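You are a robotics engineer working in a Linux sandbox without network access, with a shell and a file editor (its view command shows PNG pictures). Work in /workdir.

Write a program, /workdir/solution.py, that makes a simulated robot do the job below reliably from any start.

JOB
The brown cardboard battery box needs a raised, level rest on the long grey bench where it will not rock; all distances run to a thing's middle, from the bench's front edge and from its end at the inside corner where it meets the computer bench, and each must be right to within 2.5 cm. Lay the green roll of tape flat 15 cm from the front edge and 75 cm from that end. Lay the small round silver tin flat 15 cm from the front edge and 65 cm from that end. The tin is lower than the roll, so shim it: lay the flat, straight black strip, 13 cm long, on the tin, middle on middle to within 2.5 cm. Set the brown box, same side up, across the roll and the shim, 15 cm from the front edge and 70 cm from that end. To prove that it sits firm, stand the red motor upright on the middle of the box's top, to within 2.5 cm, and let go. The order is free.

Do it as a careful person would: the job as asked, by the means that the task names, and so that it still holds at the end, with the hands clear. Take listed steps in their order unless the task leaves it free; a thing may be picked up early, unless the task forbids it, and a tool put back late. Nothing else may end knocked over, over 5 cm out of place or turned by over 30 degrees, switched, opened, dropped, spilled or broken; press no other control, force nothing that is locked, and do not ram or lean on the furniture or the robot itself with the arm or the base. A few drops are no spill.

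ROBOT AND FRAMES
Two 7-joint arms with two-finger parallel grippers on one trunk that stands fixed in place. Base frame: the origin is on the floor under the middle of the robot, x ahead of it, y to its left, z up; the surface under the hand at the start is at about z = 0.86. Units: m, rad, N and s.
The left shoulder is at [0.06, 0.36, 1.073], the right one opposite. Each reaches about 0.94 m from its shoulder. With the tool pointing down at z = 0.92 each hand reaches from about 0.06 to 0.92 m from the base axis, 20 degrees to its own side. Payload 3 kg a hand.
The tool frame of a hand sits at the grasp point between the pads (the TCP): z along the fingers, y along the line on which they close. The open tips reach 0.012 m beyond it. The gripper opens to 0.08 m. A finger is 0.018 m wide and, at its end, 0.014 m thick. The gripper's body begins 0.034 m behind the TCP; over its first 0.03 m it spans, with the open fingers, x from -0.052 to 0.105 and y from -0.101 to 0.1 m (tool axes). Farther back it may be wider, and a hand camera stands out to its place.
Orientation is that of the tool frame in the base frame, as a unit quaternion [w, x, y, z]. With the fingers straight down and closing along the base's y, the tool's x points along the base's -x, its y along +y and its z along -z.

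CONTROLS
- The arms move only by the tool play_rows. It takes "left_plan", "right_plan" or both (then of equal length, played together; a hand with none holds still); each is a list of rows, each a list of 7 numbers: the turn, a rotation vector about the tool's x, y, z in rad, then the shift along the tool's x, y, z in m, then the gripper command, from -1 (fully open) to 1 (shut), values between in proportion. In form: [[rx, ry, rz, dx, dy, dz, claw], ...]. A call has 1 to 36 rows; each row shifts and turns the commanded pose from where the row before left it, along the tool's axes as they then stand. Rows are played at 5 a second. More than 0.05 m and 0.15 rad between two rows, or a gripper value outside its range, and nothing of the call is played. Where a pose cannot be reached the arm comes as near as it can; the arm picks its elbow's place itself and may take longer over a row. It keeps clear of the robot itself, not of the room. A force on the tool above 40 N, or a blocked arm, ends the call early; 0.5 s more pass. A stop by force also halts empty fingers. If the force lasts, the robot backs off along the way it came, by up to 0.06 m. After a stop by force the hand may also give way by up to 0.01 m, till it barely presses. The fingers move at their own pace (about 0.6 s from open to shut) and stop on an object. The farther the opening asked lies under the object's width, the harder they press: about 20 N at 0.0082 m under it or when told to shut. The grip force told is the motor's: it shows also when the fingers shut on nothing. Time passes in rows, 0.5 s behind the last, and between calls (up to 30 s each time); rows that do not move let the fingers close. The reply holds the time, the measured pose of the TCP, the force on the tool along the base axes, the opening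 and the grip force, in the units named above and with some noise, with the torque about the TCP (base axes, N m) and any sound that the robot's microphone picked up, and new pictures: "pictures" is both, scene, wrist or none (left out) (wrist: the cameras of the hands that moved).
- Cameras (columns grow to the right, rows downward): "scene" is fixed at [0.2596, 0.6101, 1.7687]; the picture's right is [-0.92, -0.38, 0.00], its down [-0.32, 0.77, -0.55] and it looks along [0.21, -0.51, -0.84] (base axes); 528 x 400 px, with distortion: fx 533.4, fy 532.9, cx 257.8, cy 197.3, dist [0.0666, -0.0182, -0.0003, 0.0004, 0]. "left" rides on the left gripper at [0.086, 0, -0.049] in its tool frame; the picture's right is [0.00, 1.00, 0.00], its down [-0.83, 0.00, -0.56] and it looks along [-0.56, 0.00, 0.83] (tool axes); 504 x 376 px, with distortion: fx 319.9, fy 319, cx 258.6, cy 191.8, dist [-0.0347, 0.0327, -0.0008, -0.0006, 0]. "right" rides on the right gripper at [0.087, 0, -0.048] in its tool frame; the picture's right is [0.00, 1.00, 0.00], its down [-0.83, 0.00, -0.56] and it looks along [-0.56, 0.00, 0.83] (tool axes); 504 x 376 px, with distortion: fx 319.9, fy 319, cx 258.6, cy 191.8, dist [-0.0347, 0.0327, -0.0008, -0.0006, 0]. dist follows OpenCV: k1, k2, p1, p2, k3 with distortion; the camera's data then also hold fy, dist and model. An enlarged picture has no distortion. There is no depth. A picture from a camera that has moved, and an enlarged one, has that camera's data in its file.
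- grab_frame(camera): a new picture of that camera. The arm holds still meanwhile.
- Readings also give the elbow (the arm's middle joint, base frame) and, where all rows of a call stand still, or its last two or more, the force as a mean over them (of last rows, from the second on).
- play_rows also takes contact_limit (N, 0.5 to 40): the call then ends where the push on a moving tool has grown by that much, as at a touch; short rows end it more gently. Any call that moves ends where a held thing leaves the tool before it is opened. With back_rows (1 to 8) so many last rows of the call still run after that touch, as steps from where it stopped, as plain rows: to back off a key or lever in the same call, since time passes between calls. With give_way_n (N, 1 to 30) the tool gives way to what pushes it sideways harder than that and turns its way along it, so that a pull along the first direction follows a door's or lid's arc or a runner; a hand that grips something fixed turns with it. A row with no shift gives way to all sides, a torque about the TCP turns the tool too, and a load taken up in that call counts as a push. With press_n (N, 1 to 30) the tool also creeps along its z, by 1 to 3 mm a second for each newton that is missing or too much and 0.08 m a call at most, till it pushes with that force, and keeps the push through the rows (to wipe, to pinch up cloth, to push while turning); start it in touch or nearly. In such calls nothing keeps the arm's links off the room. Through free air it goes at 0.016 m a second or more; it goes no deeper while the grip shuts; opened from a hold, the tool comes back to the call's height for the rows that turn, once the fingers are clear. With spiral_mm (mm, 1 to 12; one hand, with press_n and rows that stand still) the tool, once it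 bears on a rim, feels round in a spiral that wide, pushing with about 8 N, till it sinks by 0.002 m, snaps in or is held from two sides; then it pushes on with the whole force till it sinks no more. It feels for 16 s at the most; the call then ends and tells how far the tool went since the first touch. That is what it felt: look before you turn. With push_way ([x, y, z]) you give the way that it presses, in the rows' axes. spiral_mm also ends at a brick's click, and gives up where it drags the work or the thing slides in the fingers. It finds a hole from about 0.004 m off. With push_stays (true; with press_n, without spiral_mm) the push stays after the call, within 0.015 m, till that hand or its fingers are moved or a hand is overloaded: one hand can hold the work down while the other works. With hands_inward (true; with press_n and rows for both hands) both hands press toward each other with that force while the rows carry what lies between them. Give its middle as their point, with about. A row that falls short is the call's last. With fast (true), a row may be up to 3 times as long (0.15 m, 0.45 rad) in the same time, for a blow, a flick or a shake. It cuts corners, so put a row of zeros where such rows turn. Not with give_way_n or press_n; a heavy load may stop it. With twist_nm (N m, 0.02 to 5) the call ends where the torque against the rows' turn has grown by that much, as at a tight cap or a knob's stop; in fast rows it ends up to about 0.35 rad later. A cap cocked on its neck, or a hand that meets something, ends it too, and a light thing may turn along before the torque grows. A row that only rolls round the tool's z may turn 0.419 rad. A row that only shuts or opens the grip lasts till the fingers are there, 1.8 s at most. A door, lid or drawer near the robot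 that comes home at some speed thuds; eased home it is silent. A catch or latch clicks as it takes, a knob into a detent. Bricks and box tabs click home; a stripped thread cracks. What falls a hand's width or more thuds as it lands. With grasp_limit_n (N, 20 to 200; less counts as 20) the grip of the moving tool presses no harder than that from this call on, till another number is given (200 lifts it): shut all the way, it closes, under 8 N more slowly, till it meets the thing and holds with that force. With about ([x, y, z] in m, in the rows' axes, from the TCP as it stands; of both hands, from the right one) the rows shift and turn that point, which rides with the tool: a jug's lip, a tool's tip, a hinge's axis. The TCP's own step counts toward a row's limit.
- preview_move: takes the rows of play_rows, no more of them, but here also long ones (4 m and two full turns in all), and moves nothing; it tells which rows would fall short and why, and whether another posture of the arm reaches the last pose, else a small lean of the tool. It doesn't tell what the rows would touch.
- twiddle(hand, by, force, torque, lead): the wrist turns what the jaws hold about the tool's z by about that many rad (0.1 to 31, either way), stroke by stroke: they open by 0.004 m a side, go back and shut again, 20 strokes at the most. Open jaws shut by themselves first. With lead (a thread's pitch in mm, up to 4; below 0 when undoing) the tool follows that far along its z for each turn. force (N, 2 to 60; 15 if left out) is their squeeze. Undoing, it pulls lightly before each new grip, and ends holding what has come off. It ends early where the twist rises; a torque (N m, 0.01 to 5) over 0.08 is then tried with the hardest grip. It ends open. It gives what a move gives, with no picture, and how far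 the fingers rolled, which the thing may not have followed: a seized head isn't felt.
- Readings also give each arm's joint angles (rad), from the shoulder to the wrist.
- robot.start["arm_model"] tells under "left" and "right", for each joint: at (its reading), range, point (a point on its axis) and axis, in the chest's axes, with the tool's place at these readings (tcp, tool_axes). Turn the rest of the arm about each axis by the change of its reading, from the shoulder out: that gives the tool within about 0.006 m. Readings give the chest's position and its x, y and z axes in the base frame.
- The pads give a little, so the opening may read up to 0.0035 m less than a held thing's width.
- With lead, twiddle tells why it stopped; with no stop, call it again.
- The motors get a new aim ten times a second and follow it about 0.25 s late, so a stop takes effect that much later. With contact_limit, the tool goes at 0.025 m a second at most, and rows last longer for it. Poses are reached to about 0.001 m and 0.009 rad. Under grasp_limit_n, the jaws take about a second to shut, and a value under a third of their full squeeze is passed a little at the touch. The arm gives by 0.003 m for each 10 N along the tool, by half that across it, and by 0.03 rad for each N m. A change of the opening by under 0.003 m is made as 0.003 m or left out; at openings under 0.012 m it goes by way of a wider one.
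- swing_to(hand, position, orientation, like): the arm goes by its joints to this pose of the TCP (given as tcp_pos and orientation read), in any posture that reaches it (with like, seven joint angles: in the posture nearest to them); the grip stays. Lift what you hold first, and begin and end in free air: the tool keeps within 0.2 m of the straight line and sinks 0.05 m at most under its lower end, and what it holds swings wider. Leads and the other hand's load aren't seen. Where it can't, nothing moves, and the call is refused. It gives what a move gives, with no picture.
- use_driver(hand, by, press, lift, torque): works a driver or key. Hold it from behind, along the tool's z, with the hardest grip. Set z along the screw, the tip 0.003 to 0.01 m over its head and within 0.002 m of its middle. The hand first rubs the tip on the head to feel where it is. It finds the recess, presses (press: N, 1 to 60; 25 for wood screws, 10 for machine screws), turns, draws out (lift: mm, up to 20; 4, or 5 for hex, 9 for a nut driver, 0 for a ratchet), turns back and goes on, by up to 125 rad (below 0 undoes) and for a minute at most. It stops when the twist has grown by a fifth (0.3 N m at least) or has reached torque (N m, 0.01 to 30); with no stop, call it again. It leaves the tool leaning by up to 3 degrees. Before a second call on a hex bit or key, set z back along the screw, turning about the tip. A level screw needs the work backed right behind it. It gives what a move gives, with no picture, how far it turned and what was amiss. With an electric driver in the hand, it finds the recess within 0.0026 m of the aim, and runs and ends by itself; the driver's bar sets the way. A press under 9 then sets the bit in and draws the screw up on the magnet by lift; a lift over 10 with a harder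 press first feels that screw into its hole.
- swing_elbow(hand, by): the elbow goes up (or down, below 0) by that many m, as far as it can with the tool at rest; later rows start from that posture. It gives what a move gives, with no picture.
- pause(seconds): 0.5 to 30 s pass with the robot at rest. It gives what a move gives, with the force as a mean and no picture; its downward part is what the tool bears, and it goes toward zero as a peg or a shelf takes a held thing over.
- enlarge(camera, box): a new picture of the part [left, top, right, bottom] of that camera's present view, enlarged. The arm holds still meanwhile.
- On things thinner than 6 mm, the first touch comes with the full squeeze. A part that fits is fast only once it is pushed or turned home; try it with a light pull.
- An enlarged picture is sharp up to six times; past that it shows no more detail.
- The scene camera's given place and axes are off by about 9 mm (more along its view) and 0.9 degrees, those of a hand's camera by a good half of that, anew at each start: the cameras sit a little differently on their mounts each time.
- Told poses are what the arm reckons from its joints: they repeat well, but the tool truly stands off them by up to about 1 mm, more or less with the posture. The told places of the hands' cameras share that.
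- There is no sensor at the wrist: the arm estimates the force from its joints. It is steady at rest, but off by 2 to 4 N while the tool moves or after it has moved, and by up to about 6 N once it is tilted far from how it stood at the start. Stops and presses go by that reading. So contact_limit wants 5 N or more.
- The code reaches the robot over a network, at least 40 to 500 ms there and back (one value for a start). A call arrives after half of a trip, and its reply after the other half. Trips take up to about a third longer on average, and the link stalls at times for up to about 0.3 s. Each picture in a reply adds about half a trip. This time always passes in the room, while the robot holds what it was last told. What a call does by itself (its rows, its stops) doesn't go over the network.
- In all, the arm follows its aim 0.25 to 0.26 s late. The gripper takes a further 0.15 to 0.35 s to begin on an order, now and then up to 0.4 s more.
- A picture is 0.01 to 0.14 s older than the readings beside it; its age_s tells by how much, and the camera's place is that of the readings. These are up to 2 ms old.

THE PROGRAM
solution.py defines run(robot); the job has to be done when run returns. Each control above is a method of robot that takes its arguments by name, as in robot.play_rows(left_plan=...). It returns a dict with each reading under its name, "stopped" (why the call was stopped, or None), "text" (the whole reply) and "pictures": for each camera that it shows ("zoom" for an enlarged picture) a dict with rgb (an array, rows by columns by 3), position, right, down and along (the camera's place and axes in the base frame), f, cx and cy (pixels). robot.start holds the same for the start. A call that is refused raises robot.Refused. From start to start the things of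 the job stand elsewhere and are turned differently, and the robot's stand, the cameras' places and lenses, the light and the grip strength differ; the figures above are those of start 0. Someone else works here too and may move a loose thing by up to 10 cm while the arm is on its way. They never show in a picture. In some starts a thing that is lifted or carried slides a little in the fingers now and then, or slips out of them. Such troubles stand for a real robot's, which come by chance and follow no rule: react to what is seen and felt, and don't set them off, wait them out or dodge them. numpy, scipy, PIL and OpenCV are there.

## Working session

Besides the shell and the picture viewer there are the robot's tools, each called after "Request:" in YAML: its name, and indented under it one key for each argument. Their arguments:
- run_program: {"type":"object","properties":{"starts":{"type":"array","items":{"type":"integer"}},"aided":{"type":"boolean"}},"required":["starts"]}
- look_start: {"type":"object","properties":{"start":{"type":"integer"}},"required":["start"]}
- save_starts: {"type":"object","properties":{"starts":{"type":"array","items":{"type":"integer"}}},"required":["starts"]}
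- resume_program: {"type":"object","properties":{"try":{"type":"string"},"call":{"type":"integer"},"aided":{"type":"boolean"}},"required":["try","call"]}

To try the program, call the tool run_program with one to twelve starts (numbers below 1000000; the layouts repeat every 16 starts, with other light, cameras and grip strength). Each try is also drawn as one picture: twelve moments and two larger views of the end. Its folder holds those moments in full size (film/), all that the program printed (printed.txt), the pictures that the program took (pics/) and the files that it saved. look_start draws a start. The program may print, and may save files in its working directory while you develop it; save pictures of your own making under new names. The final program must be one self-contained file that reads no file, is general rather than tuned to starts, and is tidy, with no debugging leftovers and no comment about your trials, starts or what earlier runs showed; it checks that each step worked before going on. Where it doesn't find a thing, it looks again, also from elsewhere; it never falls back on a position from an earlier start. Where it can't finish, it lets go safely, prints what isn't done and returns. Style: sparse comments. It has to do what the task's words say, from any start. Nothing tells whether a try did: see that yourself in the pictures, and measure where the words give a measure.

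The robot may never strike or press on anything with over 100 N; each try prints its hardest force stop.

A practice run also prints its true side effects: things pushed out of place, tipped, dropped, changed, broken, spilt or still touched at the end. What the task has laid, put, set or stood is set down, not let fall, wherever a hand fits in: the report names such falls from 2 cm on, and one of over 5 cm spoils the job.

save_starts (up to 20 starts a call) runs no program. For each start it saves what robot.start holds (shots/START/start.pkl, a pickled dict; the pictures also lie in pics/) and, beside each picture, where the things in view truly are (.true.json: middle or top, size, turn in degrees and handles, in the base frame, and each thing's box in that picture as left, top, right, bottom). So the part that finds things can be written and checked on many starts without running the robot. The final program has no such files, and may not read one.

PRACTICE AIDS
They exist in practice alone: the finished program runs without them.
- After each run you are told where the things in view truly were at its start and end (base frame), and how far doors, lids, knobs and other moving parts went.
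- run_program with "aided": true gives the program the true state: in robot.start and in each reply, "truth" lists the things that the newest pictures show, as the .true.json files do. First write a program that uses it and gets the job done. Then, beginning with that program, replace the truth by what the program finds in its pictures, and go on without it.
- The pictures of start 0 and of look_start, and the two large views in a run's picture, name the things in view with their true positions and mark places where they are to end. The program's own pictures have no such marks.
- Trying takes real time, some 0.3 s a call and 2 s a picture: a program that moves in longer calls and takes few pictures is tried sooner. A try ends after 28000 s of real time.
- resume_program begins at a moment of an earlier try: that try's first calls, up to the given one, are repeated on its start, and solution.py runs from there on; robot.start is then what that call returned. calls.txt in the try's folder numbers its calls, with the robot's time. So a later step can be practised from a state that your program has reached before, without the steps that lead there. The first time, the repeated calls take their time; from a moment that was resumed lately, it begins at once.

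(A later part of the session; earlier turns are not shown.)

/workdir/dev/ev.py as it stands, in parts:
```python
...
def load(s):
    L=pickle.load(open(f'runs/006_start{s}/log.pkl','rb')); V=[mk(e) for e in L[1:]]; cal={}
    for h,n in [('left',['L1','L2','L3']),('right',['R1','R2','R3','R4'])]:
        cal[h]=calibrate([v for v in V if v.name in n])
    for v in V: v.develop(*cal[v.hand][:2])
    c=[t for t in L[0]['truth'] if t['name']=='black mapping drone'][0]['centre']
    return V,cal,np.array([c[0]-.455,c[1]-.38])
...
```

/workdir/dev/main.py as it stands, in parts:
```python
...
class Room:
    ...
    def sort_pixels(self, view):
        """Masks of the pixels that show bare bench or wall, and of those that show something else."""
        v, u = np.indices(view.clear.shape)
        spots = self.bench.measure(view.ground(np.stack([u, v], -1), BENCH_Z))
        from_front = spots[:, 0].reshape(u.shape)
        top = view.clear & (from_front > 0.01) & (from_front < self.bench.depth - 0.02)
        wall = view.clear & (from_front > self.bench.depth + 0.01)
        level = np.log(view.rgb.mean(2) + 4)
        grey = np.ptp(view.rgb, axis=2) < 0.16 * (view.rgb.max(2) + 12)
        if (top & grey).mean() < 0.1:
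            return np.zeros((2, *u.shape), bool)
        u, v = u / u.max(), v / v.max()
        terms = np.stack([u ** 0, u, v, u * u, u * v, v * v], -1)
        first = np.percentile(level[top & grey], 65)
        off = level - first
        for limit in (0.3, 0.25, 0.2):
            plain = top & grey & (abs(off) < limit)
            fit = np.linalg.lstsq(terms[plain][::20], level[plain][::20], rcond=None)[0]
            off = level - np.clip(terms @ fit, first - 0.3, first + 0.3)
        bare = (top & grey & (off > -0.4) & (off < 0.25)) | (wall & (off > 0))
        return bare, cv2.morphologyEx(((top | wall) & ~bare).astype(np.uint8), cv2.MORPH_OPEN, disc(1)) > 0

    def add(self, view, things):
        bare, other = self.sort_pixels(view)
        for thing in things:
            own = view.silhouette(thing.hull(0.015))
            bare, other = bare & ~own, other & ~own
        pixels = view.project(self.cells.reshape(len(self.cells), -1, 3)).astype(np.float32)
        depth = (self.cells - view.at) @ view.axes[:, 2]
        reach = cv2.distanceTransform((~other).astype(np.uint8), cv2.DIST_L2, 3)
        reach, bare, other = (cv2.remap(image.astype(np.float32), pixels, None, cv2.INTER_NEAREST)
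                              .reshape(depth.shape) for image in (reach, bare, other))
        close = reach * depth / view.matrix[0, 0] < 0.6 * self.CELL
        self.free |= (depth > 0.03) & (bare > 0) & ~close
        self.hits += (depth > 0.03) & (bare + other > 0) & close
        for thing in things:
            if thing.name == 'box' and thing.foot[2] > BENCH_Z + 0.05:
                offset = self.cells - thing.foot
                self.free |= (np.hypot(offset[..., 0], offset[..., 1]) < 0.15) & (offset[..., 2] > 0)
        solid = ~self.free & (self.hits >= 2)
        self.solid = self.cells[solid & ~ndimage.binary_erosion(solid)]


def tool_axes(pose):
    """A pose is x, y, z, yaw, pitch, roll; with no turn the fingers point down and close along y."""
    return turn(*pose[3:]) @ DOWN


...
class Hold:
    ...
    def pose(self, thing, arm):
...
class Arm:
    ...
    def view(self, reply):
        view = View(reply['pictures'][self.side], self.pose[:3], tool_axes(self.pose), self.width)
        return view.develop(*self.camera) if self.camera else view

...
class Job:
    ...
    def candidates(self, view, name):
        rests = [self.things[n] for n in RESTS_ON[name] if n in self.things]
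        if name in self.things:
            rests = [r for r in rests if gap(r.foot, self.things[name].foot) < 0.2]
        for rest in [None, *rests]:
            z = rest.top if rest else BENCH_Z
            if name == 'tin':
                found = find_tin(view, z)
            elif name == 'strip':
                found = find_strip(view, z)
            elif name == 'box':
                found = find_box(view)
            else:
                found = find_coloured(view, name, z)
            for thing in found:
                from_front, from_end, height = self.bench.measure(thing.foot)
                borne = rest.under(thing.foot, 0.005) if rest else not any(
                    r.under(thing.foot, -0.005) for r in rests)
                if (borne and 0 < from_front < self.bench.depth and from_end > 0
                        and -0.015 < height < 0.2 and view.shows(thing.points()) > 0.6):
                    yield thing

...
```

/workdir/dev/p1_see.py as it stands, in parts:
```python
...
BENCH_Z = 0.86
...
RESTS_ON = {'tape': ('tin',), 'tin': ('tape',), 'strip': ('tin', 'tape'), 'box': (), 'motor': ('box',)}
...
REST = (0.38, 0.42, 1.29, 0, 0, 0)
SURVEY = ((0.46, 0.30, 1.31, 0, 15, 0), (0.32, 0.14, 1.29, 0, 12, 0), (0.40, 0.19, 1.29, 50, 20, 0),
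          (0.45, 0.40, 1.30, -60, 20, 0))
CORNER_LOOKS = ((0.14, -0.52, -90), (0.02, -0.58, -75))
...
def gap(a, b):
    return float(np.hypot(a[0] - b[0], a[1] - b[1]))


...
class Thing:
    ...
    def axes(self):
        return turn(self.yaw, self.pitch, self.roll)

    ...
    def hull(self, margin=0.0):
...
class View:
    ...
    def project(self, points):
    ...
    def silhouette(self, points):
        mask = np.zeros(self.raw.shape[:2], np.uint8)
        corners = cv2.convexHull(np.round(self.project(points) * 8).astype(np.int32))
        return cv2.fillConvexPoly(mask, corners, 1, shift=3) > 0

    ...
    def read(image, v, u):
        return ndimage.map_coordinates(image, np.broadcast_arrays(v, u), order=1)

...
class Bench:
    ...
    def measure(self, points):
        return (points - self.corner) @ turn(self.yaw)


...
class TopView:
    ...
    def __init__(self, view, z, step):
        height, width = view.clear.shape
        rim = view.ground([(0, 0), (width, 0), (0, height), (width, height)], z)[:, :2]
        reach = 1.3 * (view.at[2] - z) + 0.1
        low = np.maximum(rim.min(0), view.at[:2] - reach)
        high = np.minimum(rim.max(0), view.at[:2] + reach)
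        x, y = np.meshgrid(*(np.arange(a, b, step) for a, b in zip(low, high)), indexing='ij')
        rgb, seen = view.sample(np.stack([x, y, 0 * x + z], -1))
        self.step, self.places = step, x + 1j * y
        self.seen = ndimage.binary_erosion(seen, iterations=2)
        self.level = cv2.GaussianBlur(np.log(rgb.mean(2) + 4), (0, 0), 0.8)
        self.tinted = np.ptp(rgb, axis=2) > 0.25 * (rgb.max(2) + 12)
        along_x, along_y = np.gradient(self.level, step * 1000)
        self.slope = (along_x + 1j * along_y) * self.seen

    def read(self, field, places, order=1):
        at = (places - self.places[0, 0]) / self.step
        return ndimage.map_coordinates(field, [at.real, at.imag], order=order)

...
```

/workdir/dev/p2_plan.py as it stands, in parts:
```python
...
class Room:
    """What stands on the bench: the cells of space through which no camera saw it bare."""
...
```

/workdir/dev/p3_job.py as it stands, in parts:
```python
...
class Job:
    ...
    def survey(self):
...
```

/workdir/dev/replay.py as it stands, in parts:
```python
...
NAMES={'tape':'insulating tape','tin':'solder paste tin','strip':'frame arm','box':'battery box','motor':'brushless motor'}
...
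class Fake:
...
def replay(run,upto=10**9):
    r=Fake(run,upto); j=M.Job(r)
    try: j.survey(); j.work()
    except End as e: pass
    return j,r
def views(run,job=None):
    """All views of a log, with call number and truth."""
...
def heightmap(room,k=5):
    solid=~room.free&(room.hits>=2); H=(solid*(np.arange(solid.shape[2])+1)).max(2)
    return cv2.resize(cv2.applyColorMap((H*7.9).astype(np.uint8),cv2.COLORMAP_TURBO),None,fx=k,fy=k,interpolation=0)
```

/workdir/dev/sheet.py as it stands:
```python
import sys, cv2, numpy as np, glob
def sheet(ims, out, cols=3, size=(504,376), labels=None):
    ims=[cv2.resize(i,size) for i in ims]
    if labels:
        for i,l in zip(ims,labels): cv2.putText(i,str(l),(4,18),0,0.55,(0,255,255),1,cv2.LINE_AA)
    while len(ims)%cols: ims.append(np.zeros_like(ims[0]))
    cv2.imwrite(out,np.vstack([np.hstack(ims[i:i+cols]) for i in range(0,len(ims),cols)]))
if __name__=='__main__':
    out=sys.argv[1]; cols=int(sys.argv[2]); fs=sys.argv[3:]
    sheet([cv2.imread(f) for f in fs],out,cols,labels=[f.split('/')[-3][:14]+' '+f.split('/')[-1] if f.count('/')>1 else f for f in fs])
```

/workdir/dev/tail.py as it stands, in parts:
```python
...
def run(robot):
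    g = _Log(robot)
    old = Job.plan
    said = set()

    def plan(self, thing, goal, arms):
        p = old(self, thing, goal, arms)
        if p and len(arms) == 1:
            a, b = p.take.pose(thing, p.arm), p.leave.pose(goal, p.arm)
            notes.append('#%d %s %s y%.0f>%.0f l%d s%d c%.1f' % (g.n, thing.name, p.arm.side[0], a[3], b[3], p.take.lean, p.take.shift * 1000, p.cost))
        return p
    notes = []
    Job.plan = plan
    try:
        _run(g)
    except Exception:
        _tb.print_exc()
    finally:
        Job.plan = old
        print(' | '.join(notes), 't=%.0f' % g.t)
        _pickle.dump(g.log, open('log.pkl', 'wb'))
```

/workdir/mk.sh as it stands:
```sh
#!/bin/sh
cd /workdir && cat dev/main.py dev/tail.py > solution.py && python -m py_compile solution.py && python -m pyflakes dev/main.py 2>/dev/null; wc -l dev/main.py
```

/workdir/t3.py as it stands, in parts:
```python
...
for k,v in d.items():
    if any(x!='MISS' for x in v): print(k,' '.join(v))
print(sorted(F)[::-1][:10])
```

View /workdir/v.png

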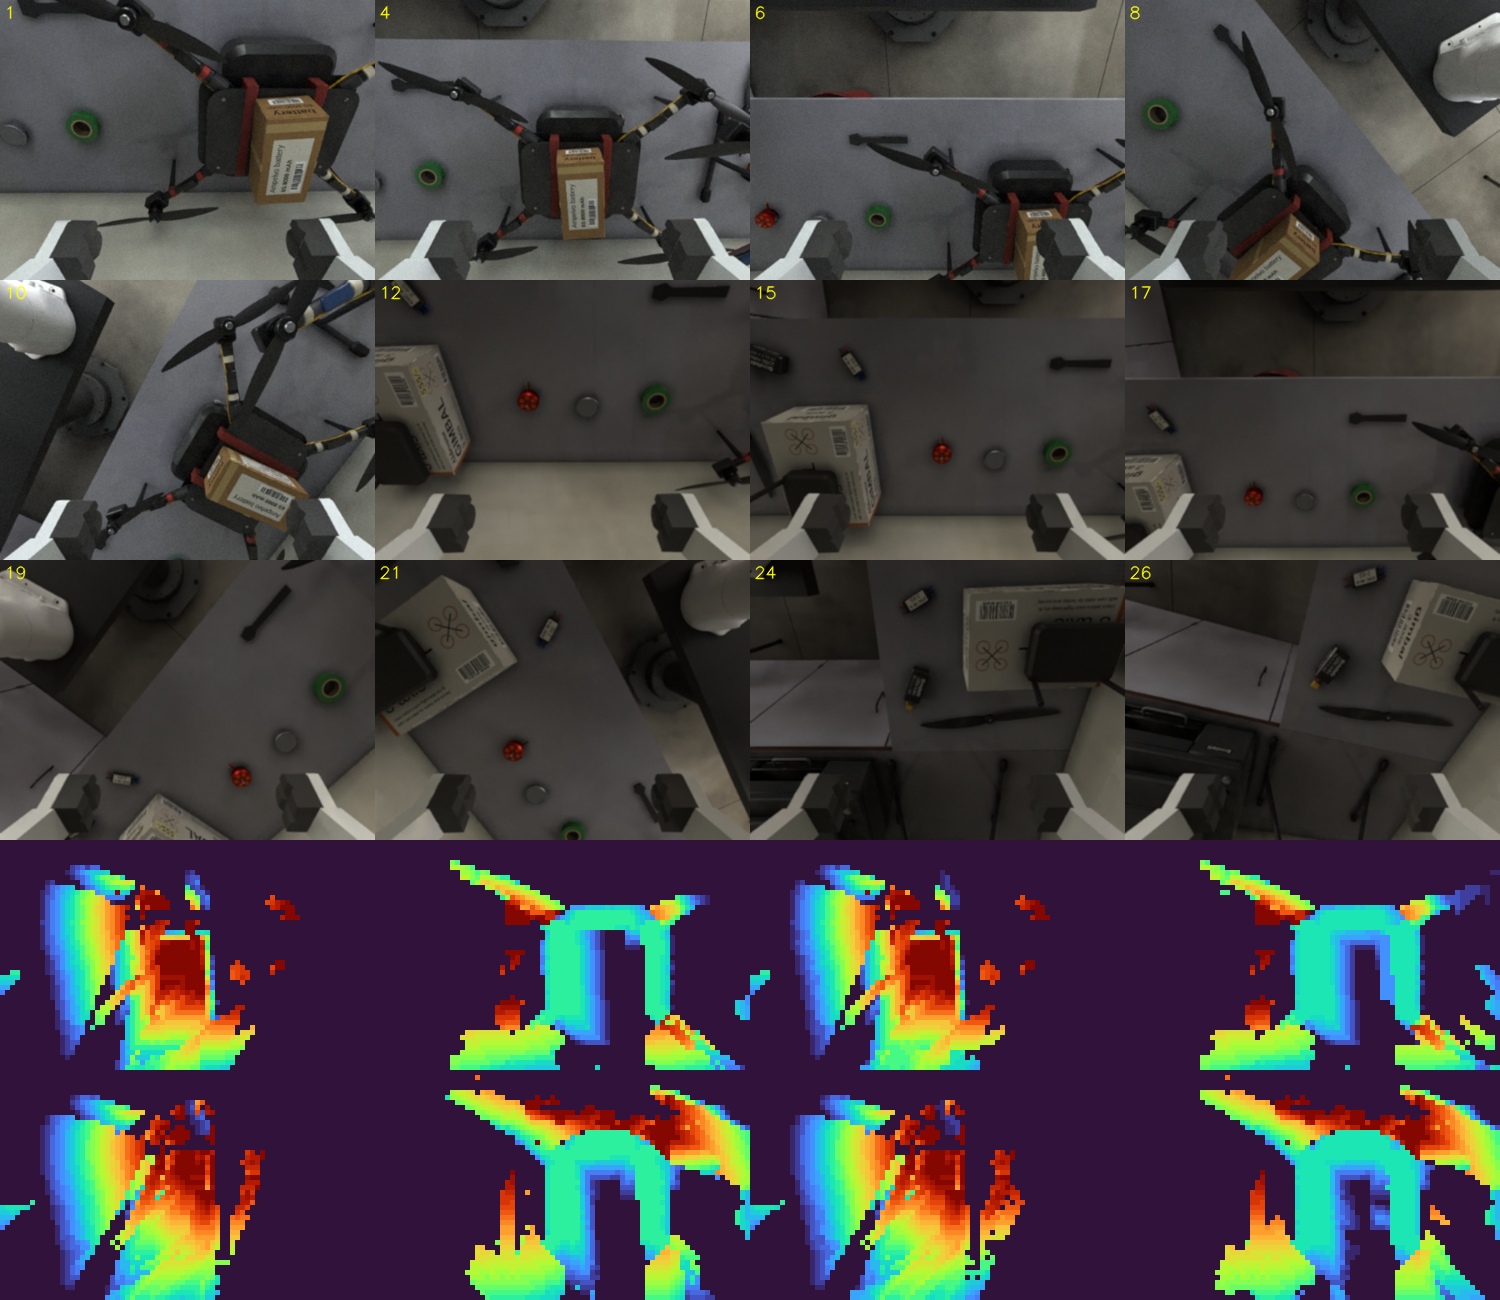

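View /workdir/runs/007_start12/film.png

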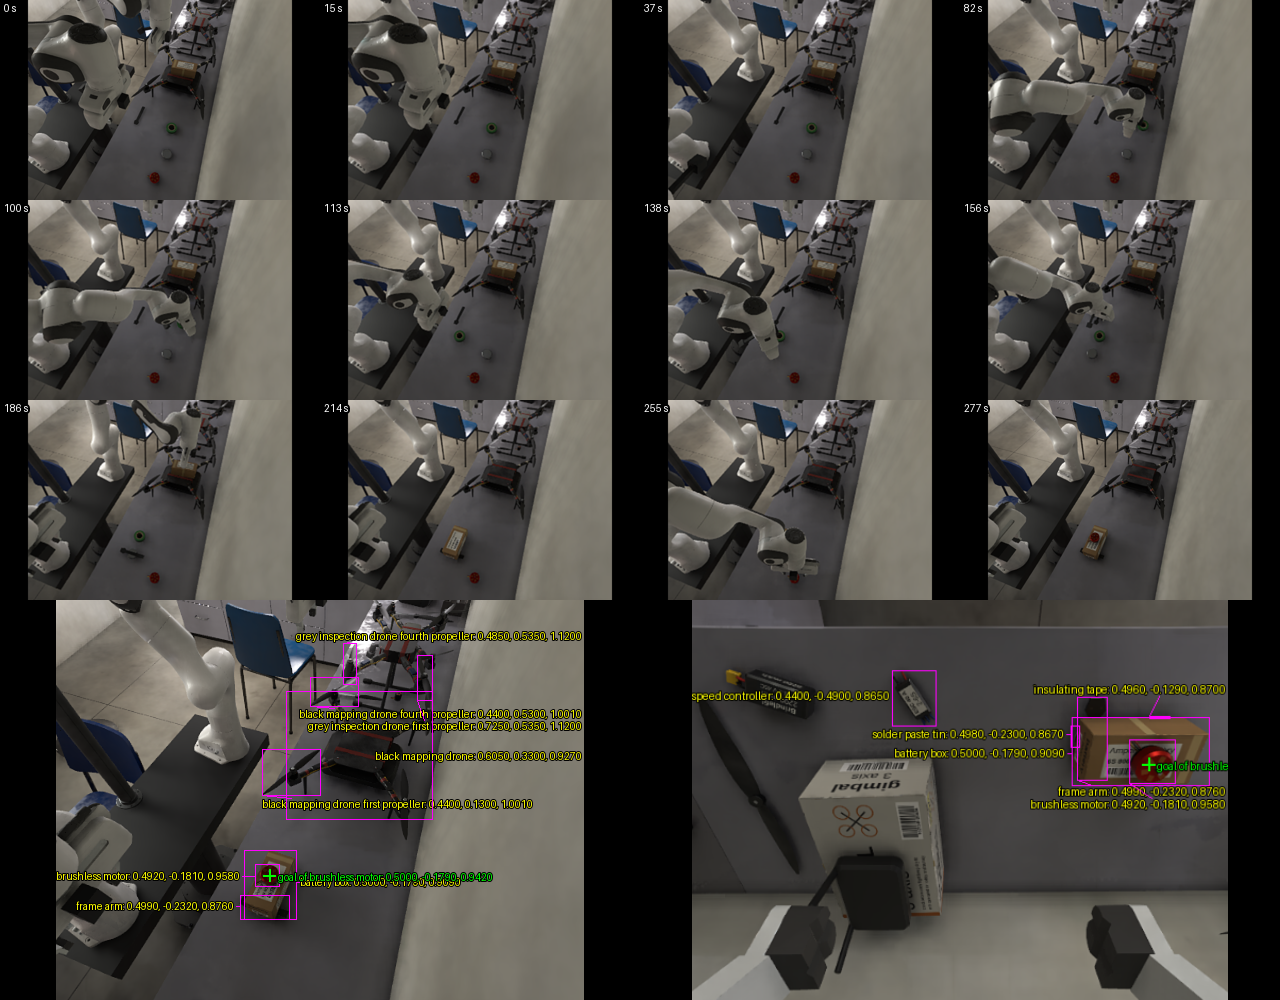

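```bash
cd /workdir && cat > t4.py <<'EOF'
import sys; sys.path.insert(0,'dev')
from replay import *
import cProfile,pstats
old=M.Job.route
def route(self,arm,end,load=None):
    p=old(self,arm,end,load); z=np.array(p)[:,2]
    if load: print(load.name,'foot over bench',((z-arm.pose[2]+load.foot[2]-.86)*100).round().astype(int)[::2])
    return p
M.Job.route=route
pr=cProfile.Profile(); pr.enable()
j,r=replay('007_start12')
pr.disable(); pstats.Stats(pr).sort_stats('cumtime').print_stats('main.py',16)
EOF
python t4.py | cut -c1-170 | grep -v '^$'
```

```text
Trying again: the tape is not where it was.
tape foot over bench [3 3 3 3 3 3 3 3 3 3]
tin foot over bench [4 4 4 4 4 4 4 4]
strip foot over bench [4 4 4 4 4 4 4 4 4 4 4 4 5]
box foot over bench [17 21 25 28 32 34 34 34 34 31 27 25 20 15 10  5  5  5  5]
motor foot over bench [ 4  4  6 10 10 10 10 11]
Trying again: the right hand did not get there: stopped in row 1 (right hand): the held thing left the tool; the commanded pose is now the measured one.
motor foot over bench [ 3  3  6 11 11 11 11 11]
         6330315 function calls (6300426 primitive calls) in 63.143 seconds
   Ordered by: cumulative time
   List reduced from 619 to 128 due to restriction <'main.py'>
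   List reduced from 128 to 16 due to restriction <16>
   ncalls  tottime  percall  cumtime  percall filename:lineno(function)
      460    0.026    0.000   55.995    0.122 /workdir/dev/main.py:820(candidates)
        1    0.001    0.001   51.098   51.098 /workdir/dev/main.py:783(survey)
      305    0.102    0.000   46.653    0.153 /workdir/dev/main.py:525(find_strip)
     3782    0.081    0.000   44.606    0.012 /workdir/dev/main.py:482(match)
    11346    0.041    0.000   44.127    0.004 /workdir/dev/main.py:488(<genexpr>)
        1    0.000    0.000   12.038   12.038 /workdir/dev/main.py:1102(work)
       20    0.001    0.000   10.109    0.505 /workdir/dev/main.py:852(observe)
        7    0.001    0.000    9.557    1.365 /workdir/dev/main.py:1073(transfer)
      704    0.125    0.000    6.771    0.010 /workdir/dev/main.py:497(find_tin)
       90    0.190    0.002    5.534    0.061 /workdir/dev/main.py:463(__init__)
        1    0.000    0.000    2.558    2.558 /workdir/dev/main.py:336(find_front)
       28    0.002    0.000    2.557    0.091 /workdir/dev/main.py:340(profile)
        1    0.000    0.000    2.463    2.463 /workdir/dev/main.py:877(search)
       14    0.000    0.000    2.312    0.165 /workdir/dev/main.py:1024(confirm)
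       97    0.004    0.000    2.111    0.022 /workdir/dev/main.py:413(fit_outline)
      801    0.030    0.000    2.070    0.003 /workdir/dev/main.py:194(sample)
```

```bash
cd /workdir && rm dev/p1_see.py.bak 2>/dev/null; python - <<'EOF'
s=open('dev/main.py').read()
def rep(a,b,n=1):
    global s
    assert s.count(a)>=1,a
    s=s.replace(a,b)
rep("""SURVEY = ((0.46, 0.30, 1.31, 0, 15, 0), (0.32, 0.14, 1.29, 0, 12, 0), (0.40, 0.19, 1.29, 50, 20, 0),
          (0.45, 0.40, 1.30, -60, 20, 0))""","""SURVEY = ((0.46, 0.30, 1.31, 0, 15, 0), (0.32, 0.14, 1.29, 0, 12, 0), (0.31, 0.18, 1.22, 0, -22, 0),
          (0.40, 0.19, 1.29, 50, 20, 0), (0.45, 0.40, 1.30, -60, 20, 0))""")
rep("""        rests = [self.things[n] for n in RESTS_ON[name] if n in self.things]
        if name in self.things:
            rests = [r for r in rests if gap(r.foot, self.things[name].foot) < 0.2]
""","""        rests = [self.things[n] for n in RESTS_ON[name] if n in self.things and name in self.things
                 and gap(self.things[n].foot, self.things[name].foot) < 0.15]
""")
rep("(wall & (off > 0))","(wall & (off > -0.15))")
rep("self.hits >= 2","self.hits >= 3")
rep("reach = 1.3 * (view.at[2] - z) + 0.1","reach = view.at[2] - z + 0.12")
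a=s.index("    def add(self, view, things):"); b=s.index("def tool_axes")
s=s[:a]+'''    def add(self, view, things):
        bare, other = self.sort_pixels(view)
        empty_to = np.where(bare, 9.0, 0.0)
        for thing in things:
            own = view.silhouette(thing.hull(0.015))
            other &= ~own
            empty_to[own & view.clear & ~bare] = ((thing.hull() - view.at) @ view.axes[:, 2]).min()
        pixels = view.project(self.cells.reshape(len(self.cells), -1, 3)).astype(np.float32)
        depth = (self.cells - view.at) @ view.axes[:, 2]
        reach = cv2.distanceTransform((~other).astype(np.uint8), cv2.DIST_L2, 3)
        reach, empty_to, other = (cv2.remap(image.astype(np.float32), pixels, None, cv2.INTER_NEAREST)
                                  .reshape(depth.shape) for image in (reach, empty_to, other))
        close = reach * depth / view.matrix[0, 0] < 0.6 * self.CELL
        self.free |= (depth > 0.03) & (depth < empty_to) & ~close
        self.hits += (depth > 0.03) & (empty_to + other > 0) & close
        for thing in things:
            if thing.name == 'box' and thing.foot[2] > BENCH_Z + 0.05:
                offset = self.cells - thing.foot
                self.free |= (np.hypot(offset[..., 0], offset[..., 1]) < 0.15) & (offset[..., 2] > 0)
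        solid = ~self.free & (self.hits >= 3)
        self.solid = self.cells[solid & ~ndimage.binary_erosion(solid)]


'''+s[b:]
open('dev/main.py','w').write(s)
t=open('dev/tail.py').read()
t=t.replace("    notes = []\n","""    notes = []
    old_route = Job.route

    def route(self, arm, end, load=None):
        p = old_route(self, arm, end, load)
        if load:
            notes.append('h%.0f' % ((np.array(p)[:, 2].max() - arm.pose[2] + load.foot[2] - .86) * 100))
        return p
    Job.route = route
""").replace("        Job.plan = old\n","        Job.plan, Job.route = old, old_route\n").replace("' | '.join","' '.join")
open('dev/tail.py','w').write(t)
r=open('dev/replay.py').read().replace('room.hits>=2','room.hits>=3'); open('dev/replay.py','w').write(r)
EOF
./mk.sh
```

```text
1129 dev/main.py
```

Request:
run_program:
  starts: [4,5,12,14]
  aided: true

```text
start 4: the program ran to its end; ended at 274 s after 128 calls; force stops 0; side effects: none; picture: runs/008_start4/film.png
truly, at the start (base frame, m): insulating tape middle [0.5, 0.08, 0.869], turned 180.0 degrees; solder paste tin middle [0.52, -0.07, 0.867], turned 180.0 degrees; frame arm middle [0.29, 0.1, 0.862], turned -90.0 degrees; battery box middle [0.465, 0.43, 1.01], turned -176.0 degrees; brushless motor middle [0.492, -0.2, 0.879], turned 180.0 degrees; black mapping drone second propeller middle [0.62, 0.23, 1.001], turned to 0.0 degrees (shut 0.0, open 360.0); black mapping drone first propeller middle [0.29, 0.23, 1.001], turned to -0.0 degrees (shut 0.0, open 360.0); black mapping drone middle [0.455, 0.43, 0.927], turned 180.0 degrees; telemetry radio middle [0.56, -0.463, 1.02], turned 180.0 degrees
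truly, at the end (base frame, m): insulating tape middle [0.349, -0.03, 0.87], turned 180.0 degrees; solder paste tin middle [0.347, -0.132, 0.867], turned -165.0 degrees; frame arm middle [0.348, -0.134, 0.876], turned 2.0 degrees; battery box middle [0.35, -0.079, 0.909], turned 90.0 degrees; brushless motor middle [0.342, -0.079, 0.958], turned 180.0 degrees; grey inspection drone fourth propeller middle [0.335, 0.635, 1.12], turned to 0.0 degrees (shut 0.0, open 360.0); grey inspection drone first propeller middle [0.575, 0.635, 1.12], turned to 0.0 degrees (shut 0.0, open 360.0); telemetry radio middle [0.56, -0.463, 1.02], turned 180.0 degrees; black mapping drone first propeller middle [0.29, 0.23, 1.001], turned to -0.0 degrees (shut 0.0, open 360.0); black mapping drone fourth propeller middle [0.29, 0.63, 1.001], turned to -0.0 degrees (shut 0.0, open 360.0); black mapping drone middle [0.455, 0.43, 0.927], turned 180.0 degrees; gimbal box middle [0.51, -0.45, 0.915], turned -178.0 degrees; black mapping drone third propeller middle [0.62, 0.63, 1.001], turned to -0.0 degrees (shut 0.0, open 360.0); speed controller middle [0.29, -0.39, 0.865], turned -150.0 degrees
truly, parts that move: black mapping drone second propeller turns from 0 (shut) to 360 (open) degrees: 0 at the start, 0 to 0 on the way, -0 at the end; black mapping drone first propeller turns from 0 (shut) to 360 (open) degrees: -0 at the start, -0 to -0 on the way, -0 at the end; grey inspection drone first propeller turns from 0 (shut) to 360 (open) degrees: 0 at the start, 0 to 0 on the way, 0 at the end; black mapping drone third propeller turns from 0 (shut) to 360 (open) degrees: 0 at the start, 0 to 0 on the way, -0 at the end; copier copy button slides from 0 (shut) to 4 (open) mm: -0 at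 the start, -0 to -0 on the way, -0 at the end; copier power button slides from 0 (shut) to 4 (open) mm: -0 at the start, -0 to -0 on the way, -0 at the end; grey inspection drone fourth propeller turns from 0 (shut) to 360 (open) degrees: 0 at the start, 0 to 0 on the way, 0 at the end; black mapping drone fourth propeller turns from 0 (shut) to 360 (open) degrees: -0 at the start, -0 to -0 on the way, -0 at the end
Trying again: the tape is not where it was.
The job is done.
#33 tape l y0>0 l0 s0 c0.0 #39 tape l y0>0 l0 s0 c0.0 h4 #56 tin l y30>45 l0 s0 c0.1 h4 #74 strip r y90>180 l-12 s0 c5.7 h7 #95 box l y4>-90 l0 s0 c0.4 h33 #112 motor r y0>0 l0 s0 c0.0 h11 t=274

start 5: the program ran to its end; ended at 519 s after 259 calls; force stops 5, the hardest at 40 N; side effects: none; picture: runs/008_start5/film.png
truly, at the start (base frame, m): insulating tape middle [0.6, -0.07, 0.869], turned -180.0 degrees; solder paste tin middle [0.62, -0.22, 0.867], turned -180.0 degrees; frame arm middle [0.39, -0.05, 0.862], turned -90.0 degrees; battery box middle [0.565, 0.28, 1.01], turned -176.0 degrees; brushless motor middle [0.592, -0.35, 0.879], turned -180.0 degrees; black mapping drone first propeller middle [0.39, 0.08, 1.001], turned to -0.0 degrees (shut 0.0, open 360.0); black mapping drone second propeller middle [0.72, 0.08, 1.001], turned to 0.0 degrees (shut 0.0, open 360.0); black mapping drone middle [0.555, 0.28, 0.927], turned -180.0 degrees; telemetry radio middle [0.66, -0.612, 1.02], turned -180.0 degrees; gimbal box middle [0.61, -0.6, 0.915], turned -178.0 degrees; grey inspection drone fourth propeller middle [0.435, 0.485, 1.12], turned to 0.0 degrees (shut 0.0, open 360.0); grey inspection drone first propeller middle [0.675, 0.485,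 1.12], turned to 0.0 degrees (shut 0.0, open 360.0); black mapping drone fourth propeller middle [0.39, 0.48, 1.001], turned to -0.0 degrees (shut 0.0, open 360.0)
truly, at the end (base frame, m): insulating tape middle [0.465, -0.169, 0.869], turned -175.0 degrees; drone bench top [0.54, 0.55, 0.86], turned -180.0 degrees; solder paste tin middle [0.449, -0.278, 0.867], turned -165.0 degrees; frame arm middle [0.445, -0.235, 0.862], turned -158.0 degrees; battery box middle [0.565, 0.28, 1.01], turned -176.0 degrees; brushless motor middle [0.592, -0.35, 0.879], turned -180.0 degrees; grey inspection drone fourth propeller middle [0.435, 0.485, 1.12], turned to 0.0 degrees (shut 0.0, open 360.0); black mapping drone fourth propeller middle [0.39, 0.48, 1.001], turned to -0.0 degrees (shut 0.0, open 360.0); grey inspection drone first propeller middle [0.675, 0.485, 1.12], turned to 0.0 degrees (shut 0.0, open 360.0); grey inspection drone middle [0.555, 0.685, 0.986], turned -90.0 degrees; black mapping drone middle [0.555, 0.28, 0.927], turned -180.0 degrees; speed controller middle [0.39, -0.54, 0.865], turned -150.0 degrees; black mapping drone first propeller middle [0.39, 0.08, 1.001], turned to -0.0 degrees (shut 0.0, open 360.0)
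truly, parts that move: black mapping drone first propeller turns from 0 (shut) to 360 (open) degrees: -0 at the start, -0 to -0 on the way, -0 at the end; black mapping drone second propeller turns from 0 (shut) to 360 (open) degrees: 0 at the start, 0 to 0 on the way, 0 at the end; grey inspection drone fourth propeller turns from 0 (shut) to 360 (open) degrees: 0 at the start, 0 to 0 on the way, 0 at the end; grey inspection drone first propeller turns from 0 (shut) to 360 (open) degrees: 0 at the start, 0 to 0 on the way, 0 at the end; black mapping drone fourth propeller turns from 0 (shut) to 360 (open) degrees: -0 at the start, -0 to -0 on the way, -0 at the end; black mapping drone third propeller turns from 0 (shut) to 360 (open) degrees: 0 at the start, 0 to 0 on the way, 0 at the end
g again: the right hand did not get there: stopped in row 2 (right hand): the force on the tool passed its limit at 40 N (the readings are from after the stop); the commanded pose is now the measured one.
Trying again: the right hand did not get there: it fell short.
Trying again: the right hand did not get there: it fell short.
Trying again: the right hand did not get there: it fell short.
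Trying again: the right hand did not get there: it fell short.
STOP 193 right stopped in row 3 (right hand): the force on t [0.4675, -0.2264, 0.8912] [-1.2, -0.5, 1.5] 0.0475
Trying again: the right hand did not get there: stopped in row 3 (right hand): the force on the tool passed its limit at 40 N (the readings are from after the stop); the commanded pose is now the measured one.
Trying again: the right hand did not get there: it fell short.
Trying again: the right hand did not get there: it fell short.
Trying again: the right hand did not get there: it fell short.
STOP 229 right stopped in row 3 (right hand): the force on t [0.4676, -0.2262, 0.8913] [-1.0, 1.4, 0.7] 0.0475
Trying again: the right hand did not get there: stopped in row 3 (right hand): the force on the tool passed its limit at 40 N (the readings are from after the stop); the commanded pose is now the measured one.
Trying again: the right hand did not get there: it fell short.
Trying again: the right hand did not get there: it fell short.
STOP 256 right stopped in row 2 (right hand): the force on t [0.4669, -0.2265, 0.8911] [-1.8, -0.3, 2.5] 0.0475
Trying again: the right hand did not get there: stopped in row 2 (right hand): the force on the tool passed its limit at 40 N (the readings are from after the stop); the commanded pose is now the measured one.
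Not done: strip, box, motor.
#33 tape r y0>0 l0 s0 c0.0 #39 tape r y0>0 l0 s0 c0.0 h4 #56 tin r y30>45 l0 s0 c0.1 h4 #73 strip r y90>0 l0 s-23 c0.8 h5 #89 strip r y23>0 l0 s23 c19.1 #98 strip r y23>0 l0 s23 c19.2 #107 strip r y23>0 l0 s23 c19.1 #116 strip r y22>0 l0 s23 c19.1 #125 strip r y22>0 l0 s23 c19.1 #134 strip r y23>0 l0 s23 c19.1 #143 strip r y23>0 l0 s23 c19.1 #152 strip r y22>0 l0 s23 c19.1 #161 strip r y23>0 l0 s23 c19.1 #170 strip r y23>0 l0 s23 c19.1 #179 strip r y23>0 l0 s23 c19.0 #188 strip r y23>0 l0 s23 c19.1 #197 strip r y22>0 l0 s23 c19.1 #206 strip r y23>0 l0 s23 c19.1 #215 strip r y23>0 l0 s23 c19.1 #224 strip r y23>0 l0 s23 c19.1 #233 strip r y23>0 l0 s23 c19.1 #242 strip r y22>0 l0 s23 c19.2 #251 strip r y23>0 l0 s23 c19.1 t=519

start 12: the program ran to its end; ended at 228 s after 119 calls; force stops 0; side effects: none; picture: runs/008_start12/film.png
truly, at the start (base frame, m): insulating tape middle [0.65, -0.02, 0.869], turned 180.0 degrees; drone bench top [0.59, 0.6, 0.86], turned 180.0 degrees; solder paste tin middle [0.67, -0.17, 0.867], turned 180.0 degrees; frame arm middle [0.44, 0.0, 0.862], turned -90.0 degrees; battery box middle [0.615, 0.33, 1.01], turned -176.0 degrees; brushless motor middle [0.642, -0.3, 0.879], turned 180.0 degrees; black mapping drone first propeller middle [0.44, 0.13, 1.001], turned to -0.0 degrees (shut 0.0, open 360.0); black mapping drone middle [0.605, 0.33, 0.927], turned 180.0 degrees; grey inspection drone fourth propeller middle [0.485, 0.535, 1.12], turned to 0.0 degrees (shut 0.0, open 360.0); black mapping drone second propeller middle [0.77, 0.13, 1.001], turned to 0.0 degrees (shut 0.0, open 360.0); black mapping drone fourth propeller middle [0.44, 0.53, 1.001], turned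 to -0.0 degrees (shut 0.0, open 360.0); grey inspection drone first propeller middle [0.725, 0.535, 1.12], turned to 0.0 degrees (shut 0.0, open 360.0)
truly, at the end (base frame, m): insulating tape middle [0.498, -0.129, 0.87], turned 179.0 degrees; drone bench top [0.59, 0.6, 0.86], turned 180.0 degrees; solder paste tin middle [0.497, -0.23, 0.867], turned -172.0 degrees; frame arm middle [0.498, -0.232, 0.876], turned 180.0 degrees; battery box middle [0.499, -0.179, 0.909], turned 90.0 degrees; brushless motor middle [0.49, -0.18, 0.958], turned -180.0 degrees; grey inspection drone fourth propeller middle [0.485, 0.535, 1.12], turned to 0.0 degrees (shut 0.0, open 360.0); black mapping drone fourth propeller middle [0.44, 0.53, 1.001], turned to 0.0 degrees (shut 0.0, open 360.0); grey inspection drone first propeller middle [0.725, 0.535, 1.12], turned to 0.0 degrees (shut 0.0, open 360.0); black mapping drone first propeller middle [0.44, 0.13, 1.001], turned to 0.0 degrees (shut 0.0, open 360.0); speed controller middle [0.44, -0.49, 0.865], turned -150.0 degrees; black mapping drone middle [0.605, 0.33, 0.927], turned 180.0 degrees
truly, parts that move: black mapping drone first propeller turns from 0 (shut) to 360 (open) degrees: -0 at the start, -0 to -0 on the way, 0 at the end; grey inspection drone fourth propeller turns from 0 (shut) to 360 (open) degrees: 0 at the start, 0 to 0 on the way, 0 at the end; black mapping drone second propeller turns from 0 (shut) to 360 (open) degrees: 0 at the start, 0 to 0 on the way, 0 at the end; black mapping drone fourth propeller turns from 0 (shut) to 360 (open) degrees: -0 at the start, -0 to -0 on the way, 0 at the end; grey inspection drone first propeller turns from 0 (shut) to 360 (open) degrees: 0 at the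 start, 0 to 0 on the way, 0 at the end; black mapping drone third propeller turns from 0 (shut) to 360 (open) degrees: 0 at the start, 0 to 0 on the way, 0 at the end
The job is done.
#33 tape r y0>-0 l0 s0 c0.3 h3 #50 tin r y30>45 l0 s0 c0.1 h4 #67 strip r y90>-0 l0 s-23 c0.8 h5 #86 box l y4>-90 l0 s0 c0.8 h20 #103 motor r y0>-0 l0 s0 c0.0 h12 t=228

start 14: the program ran to its end; ended at 297 s after 133 calls; force stops 0; side effects: none; picture: runs/008_start14/film.png
truly, at the start (base frame, m): insulating tape middle [0.65, 0.03, 0.869], turned 180.0 degrees; solder paste tin middle [0.67, -0.12, 0.867], turned 180.0 degrees; frame arm middle [0.44, 0.05, 0.862], turned -90.0 degrees; battery box middle [0.615, 0.38, 1.01], turned -176.0 degrees; brushless motor middle [0.642, -0.25, 0.879], turned 180.0 degrees; black mapping drone second propeller middle [0.77, 0.18, 1.001], turned to 0.0 degrees (shut 0.0, open 360.0); black mapping drone middle [0.605, 0.38, 0.927], turned 180.0 degrees; grey inspection drone first propeller middle [0.725, 0.585, 1.12], turned to 0.0 degrees (shut 0.0, open 360.0); telemetry radio middle [0.71, -0.513, 1.02], turned 180.0 degrees
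truly, at the end (base frame, m): insulating tape middle [0.497, -0.08, 0.87], turned -180.0 degrees; solder paste tin middle [0.497, -0.18, 0.867], turned -149.0 degrees; frame arm middle [0.497, -0.181, 0.876], turned -1.0 degrees; battery box middle [0.498, -0.13, 0.909], turned 90.0 degrees; brushless motor middle [0.491, -0.13, 0.958], turned -180.0 degrees; grey inspection drone fourth propeller middle [0.485, 0.585, 1.12], turned to 0.0 degrees (shut 0.0, open 360.0); black mapping drone fourth propeller middle [0.44, 0.58, 1.001], turned to 0.0 degrees (shut 0.0, open 360.0); black mapping drone first propeller middle [0.44, 0.18, 1.001], turned to -4.5 degrees (shut 0.0, open 360.0); grey inspection drone first propeller middle [0.725, 0.585, 1.12], turned to 0.0 degrees (shut 0.0, open 360.0); black mapping drone middle [0.605, 0.38, 0.927], turned 180.0 degrees; speed controller middle [0.44, -0.44, 0.865], turned -150.0 degrees
truly, parts that move: black mapping drone second propeller turns from 0 (shut) to 360 (open) degrees: 0 at the start, 0 to 0 on the way, 0 at the end; grey inspection drone first propeller turns from 0 (shut) to 360 (open) degrees: 0 at the start, 0 to 0 on the way, 0 at the end; black mapping drone first propeller turns from 0 (shut) to 360 (open) degrees: -0 at the start, -4.5 to -0 on the way, -4.5 at the end; grey inspection drone fourth propeller turns from 0 (shut) to 360 (open) degrees: 0 at the start, 0 to 0 on the way, 0 at the end; black mapping drone fourth propeller turns from 0 (shut) to 360 (open) degrees: -0 at the start, -0 to -0 on the way, 0 at the end; copier copy button slides from 0 (shut) to 4 (open) mm: -0 at the start, -0 to -0 on the way, -0 at the end; black mapping drone third propeller turns from 0 (shut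) to 360 (open) degrees: 0 at the start, 0 to 0 on the way, 0 at the end
Trying again: the tin is not where it was.
Trying again: the right hand met something on its way down.
The job is done.
#33 tape l y0>0 l0 s0 c0.3 h3 #51 tin r y30>45 l0 s0 c0.2 #57 tin r y15>45 l0 s0 c0.8 h3 #74 strip r y90>0 l0 s0 c0.4 #82 strip l y-90>-0 l0 s23 c1.4 h5 #100 box l y4>-90 l0 s0 c0.5 h21 #117 motor r y0>0 l0 s0 c0.0 h11 t=296
```

```bash
cd /workdir && cat > calls.py <<'EOF'
import sys; sys.path.insert(0,'dev')
from replay import *
run,a,b=sys.argv[1],int(sys.argv[2]),int(sys.argv[3])
log=pickle.load(open(f'runs/{run}/log.pkl','rb'))
ims=[];lab=[]
for n in range(a,min(b+1,len(log))):
    name,kw,r=log[n]
    if name=='grab_frame':
        T={k:(t['centre'],round(t['yaw']),round(t['tilt'])) for k,nm in NAMES.items() for t in r.get('truth',[]) if t['name']==nm and (len(sys.argv)<5 or k in sys.argv[4:])}
        print(n,'LOOK',T); ims.append((255*(r['pictures'][kw['camera']]['rgb'][...,::-1]/255)**.75).astype(np.uint8)); lab.append(n)
    else:
        h='left' if 'left_plan' in kw or kw.get('hand')=='left' else 'right'
        R=M.Rotation.from_quat(np.roll(r[h+'_orientation'],-1)).as_matrix()
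        print(n,h[0],len(kw.get(h+'_plan',[])),'G' if 'contact_limit' in kw else '',r[h+'_tcp_pos'],M.Rotation.from_matrix(R@M.DOWN).as_euler('ZYX',degrees=True).round().astype(int),'w',r[h+'_grip_width'],r[h+'_gripper_force'],'F',r[h+'_force'],(r['stopped'] or '')[8:70])
if ims: sheet(ims[:12],'v.png',min(3,len(ims)),labels=lab)
EOF
python calls.py 008_start5 73 98 strip tin tape
```

```text
73 LOOK {'tape': ([0.449, -0.179, 0.869], -178, 0), 'tin': ([0.449, -0.278, 0.867], -165, 0), 'strip': ([0.39, -0.05, 0.862], -90, 0)}
74 r 2  [0.3905, -0.0739, 1.0323] [90  0  0] w 0.08 0.2 F [0.1, -0.4, 1.0] 
75 r 3  [0.3905, -0.074, 1.0323] [90  0  0] w 0.048 0.1 F [0.0, -0.2, 1.1] 
76 r 7 G [0.3902, -0.0737, 0.9002] [90  0  0] w 0.048 0.1 F [-1.0, 0.5, 0.6] 
77 LOOK {'tape': ([0.449, -0.179, 0.869], -178, 0), 'tin': ([0.449, -0.278, 0.867], -165, 0), 'strip': ([0.39, -0.05, 0.862], -90, 0)}
78 r 3  [0.3913, -0.073, 0.8799] [90  0  0] w 0.048 0.1 F [-0.8, 0.0, 1.8] 
79 r 2 G [0.3901, -0.0724, 0.8728] [90  0  0] w 0.048 0.0 F [-0.8, 0.0, 1.8] 
80 r 3  [0.3905, -0.0726, 0.8729] [90  0  0] w 0.0268 38.2 F [-0.7, 0.4, 1.4] 
81 r 3  [0.39, -0.0732, 0.908] [90  0  0] w 0.0268 37.5 F [0.0, 0.5, -0.2] 
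82 r 13  [0.4252, -0.2766, 0.9209] [0 0 0] w 0.0 27.5 F [-0.9, 0.7, 0.0] in row 13 (right hand): the held thing left the tool; the comm
83 r 3  [0.4252, -0.2765, 0.9209] [0 0 0] w 0.012 0.0 F [-0.9, 0.7, 0.0] 
84 r 6  [0.425, -0.2769, 1.0398] [0 0 0] w 0.012 0.0 F [-0.2, -0.3, -0.5] 
85 r 3  [0.4251, -0.2769, 1.0399] [0 0 0] w 0.0795 0.0 F [-0.5, -0.5, -0.2] 
86 r 4  [0.3976, -0.2768, 1.1896] [ 0 10  0] w 0.0795 0.0 F [-1.3, 0.6, -0.1] 
87 LOOK {'tape': ([0.449, -0.179, 0.869], -178, 0), 'tin': ([0.449, -0.278, 0.867], -165, 0), 'strip': ([0.445, -0.235, 0.862], -158, 0)}
88 r 5  [0.4147, -0.2475, 1.0429] [23  0  0] w 0.0795 0.1 F [-0.9, 0.5, 1.0] 
89 LOOK {'tape': ([0.449, -0.179, 0.869], -178, 0), 'tin': ([0.449, -0.278, 0.867], -165, 0), 'strip': ([0.445, -0.235, 0.862], -158, 0)}
90 r 2  [0.4664, -0.2271, 1.0321] [22  0  0] w 0.0795 0.0 F [-0.9, 0.7, 0.9] 
91 r 3  [0.4662, -0.2271, 1.0322] [22  0  0] w 0.0475 0.1 F [-0.4, 0.2, 0.7] 
92 r 7 G [0.4657, -0.2266, 0.9008] [23  0  0] w 0.0475 0.1 F [-0.4, 0.1, 1.7] 
93 LOOK {'tape': ([0.449, -0.179, 0.869], -178, 0), 'tin': ([0.449, -0.278, 0.867], -165, 0), 'strip': ([0.445, -0.235, 0.862], -158, 0)}
94 r 3  [0.4686, -0.2258, 0.8905] [23  0  1] w 0.0473 0.0 F [-7.3, -6.0, 28.9] 
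95 r 8  [0.468, -0.227, 1.0296] [23  0  0] w 0.0475 0.0 F [-0.6, -0.4, 0.7] 
96 r 3  [0.4678, -0.2267, 1.0295] [23  0  0] w 0.0795 0.1 F [-0.9, -0.3, 0.9] 
97 r 2  [0.4179, -0.2472, 1.0421] [23  0  0] w 0.0795 0.1 F [0.3, 0.7, 0.6] 
98 LOOK {'tape': ([0.451, -0.179, 0.869], -178, 0), 'tin': ([0.449, -0.278, 0.867], -165, 0), 'strip': ([0.445, -0.235, 0.862], -158, 0)}
```

View /workdir/v.png

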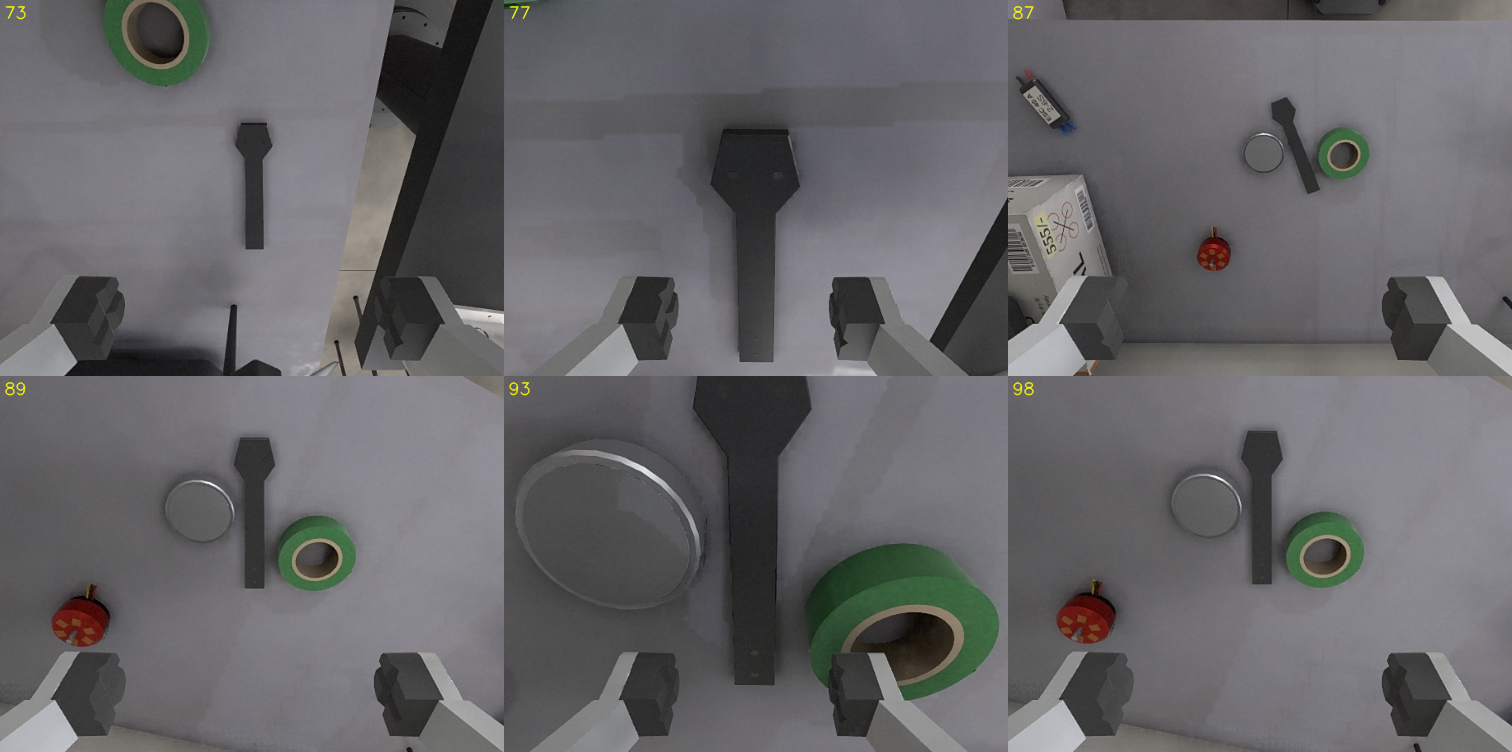

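```bash
cd /workdir && cat > dev/maps.py <<'EOF'
import sys,os; sys.path.insert(0,'/workdir/dev')
from replay import *
def surveyed(run):
    f=f'/tmp/{run}.pkl'
    if os.path.exists(f): return pickle.load(open(f,'rb'))
    log=pickle.load(open(f'/workdir/runs/{run}/log.pkl','rb'))
    r=Fake(run); j=M.Job(r); j.survey(); V=views(run,j)
    for a in j.arms: a.robot=None
    j.robot=None
    pickle.dump((j,V,r.n),open(f,'wb')); return j,V,r.n
def draw(room,b):
    solid=~room.free&(room.hits>=3)
    k=6; pts=room.solid; H=np.zeros(solid.shape[:2]); q=b.measure(pts); np.maximum.at(H,(np.round(q[:,0]*100).astype(int),np.round(q[:,1]*100).astype(int)),q[:,2]*100)
    m=cv2.resize(cv2.applyColorMap((H*7.9).astype(np.uint8),cv2.COLORMAP_TURBO),None,fx=k,fy=k,interpolation=0)
    P=lambda x,y:(int((y+.83+.005)*100*k),int((x-.2+.005)*100*k))
    cv2.line(m,P(.245,.07),P(.333,.29),(255,255,255),1); cv2.line(m,P(.62,.06),P(.62,.30),(255,255,255),1); cv2.line(m,P(.465,.38),P(.35,-.13),(200,200,200),1)
    return m[:,150:900]
EOF
cat > t4.py <<'EOF'
import sys; sys.path.insert(0,'dev')
from maps import *
maps=[];ims=[]
for run in ['008_start4','008_start5','008_start12','008_start14']:
    j,V,n=surveyed(run); room=M.Room(j.bench)
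    for v in V:
        if v.n<=n:
            room.add(v,j.things.values())
            if run in('008_start4','008_start14') and v.n in (4,8,12,21,23,25):
                bare,other=room.sort_pixels(v); im=(255*(v.raw/255)**.7).astype(np.uint8); im[other]=im[other]//2+np.array([120,0,0],np.uint8); im[bare]=im[bare]//2+np.array([0,70,0],np.uint8); ims.append(im[...,::-1].copy())
    maps.append(draw(room,j.bench)[:288])
print([v.n for v in V])
sheet(ims,'v.png',4,(375,280))
a=cv2.imread('v.png'); cv2.imwrite('v.png',np.vstack([a,np.hstack(maps[:2]),np.hstack(maps[2:])]))
EOF
python t4.py
```

```text
[1, 4, 6, 8, 10, 12, 14, 17, 19, 21, 23, 25, 28, 30, 33, 36, 48, 51, 54, 57, 60, 72, 74, 82, 86, 98, 100, 103, 114, 117, 120, 132]
```

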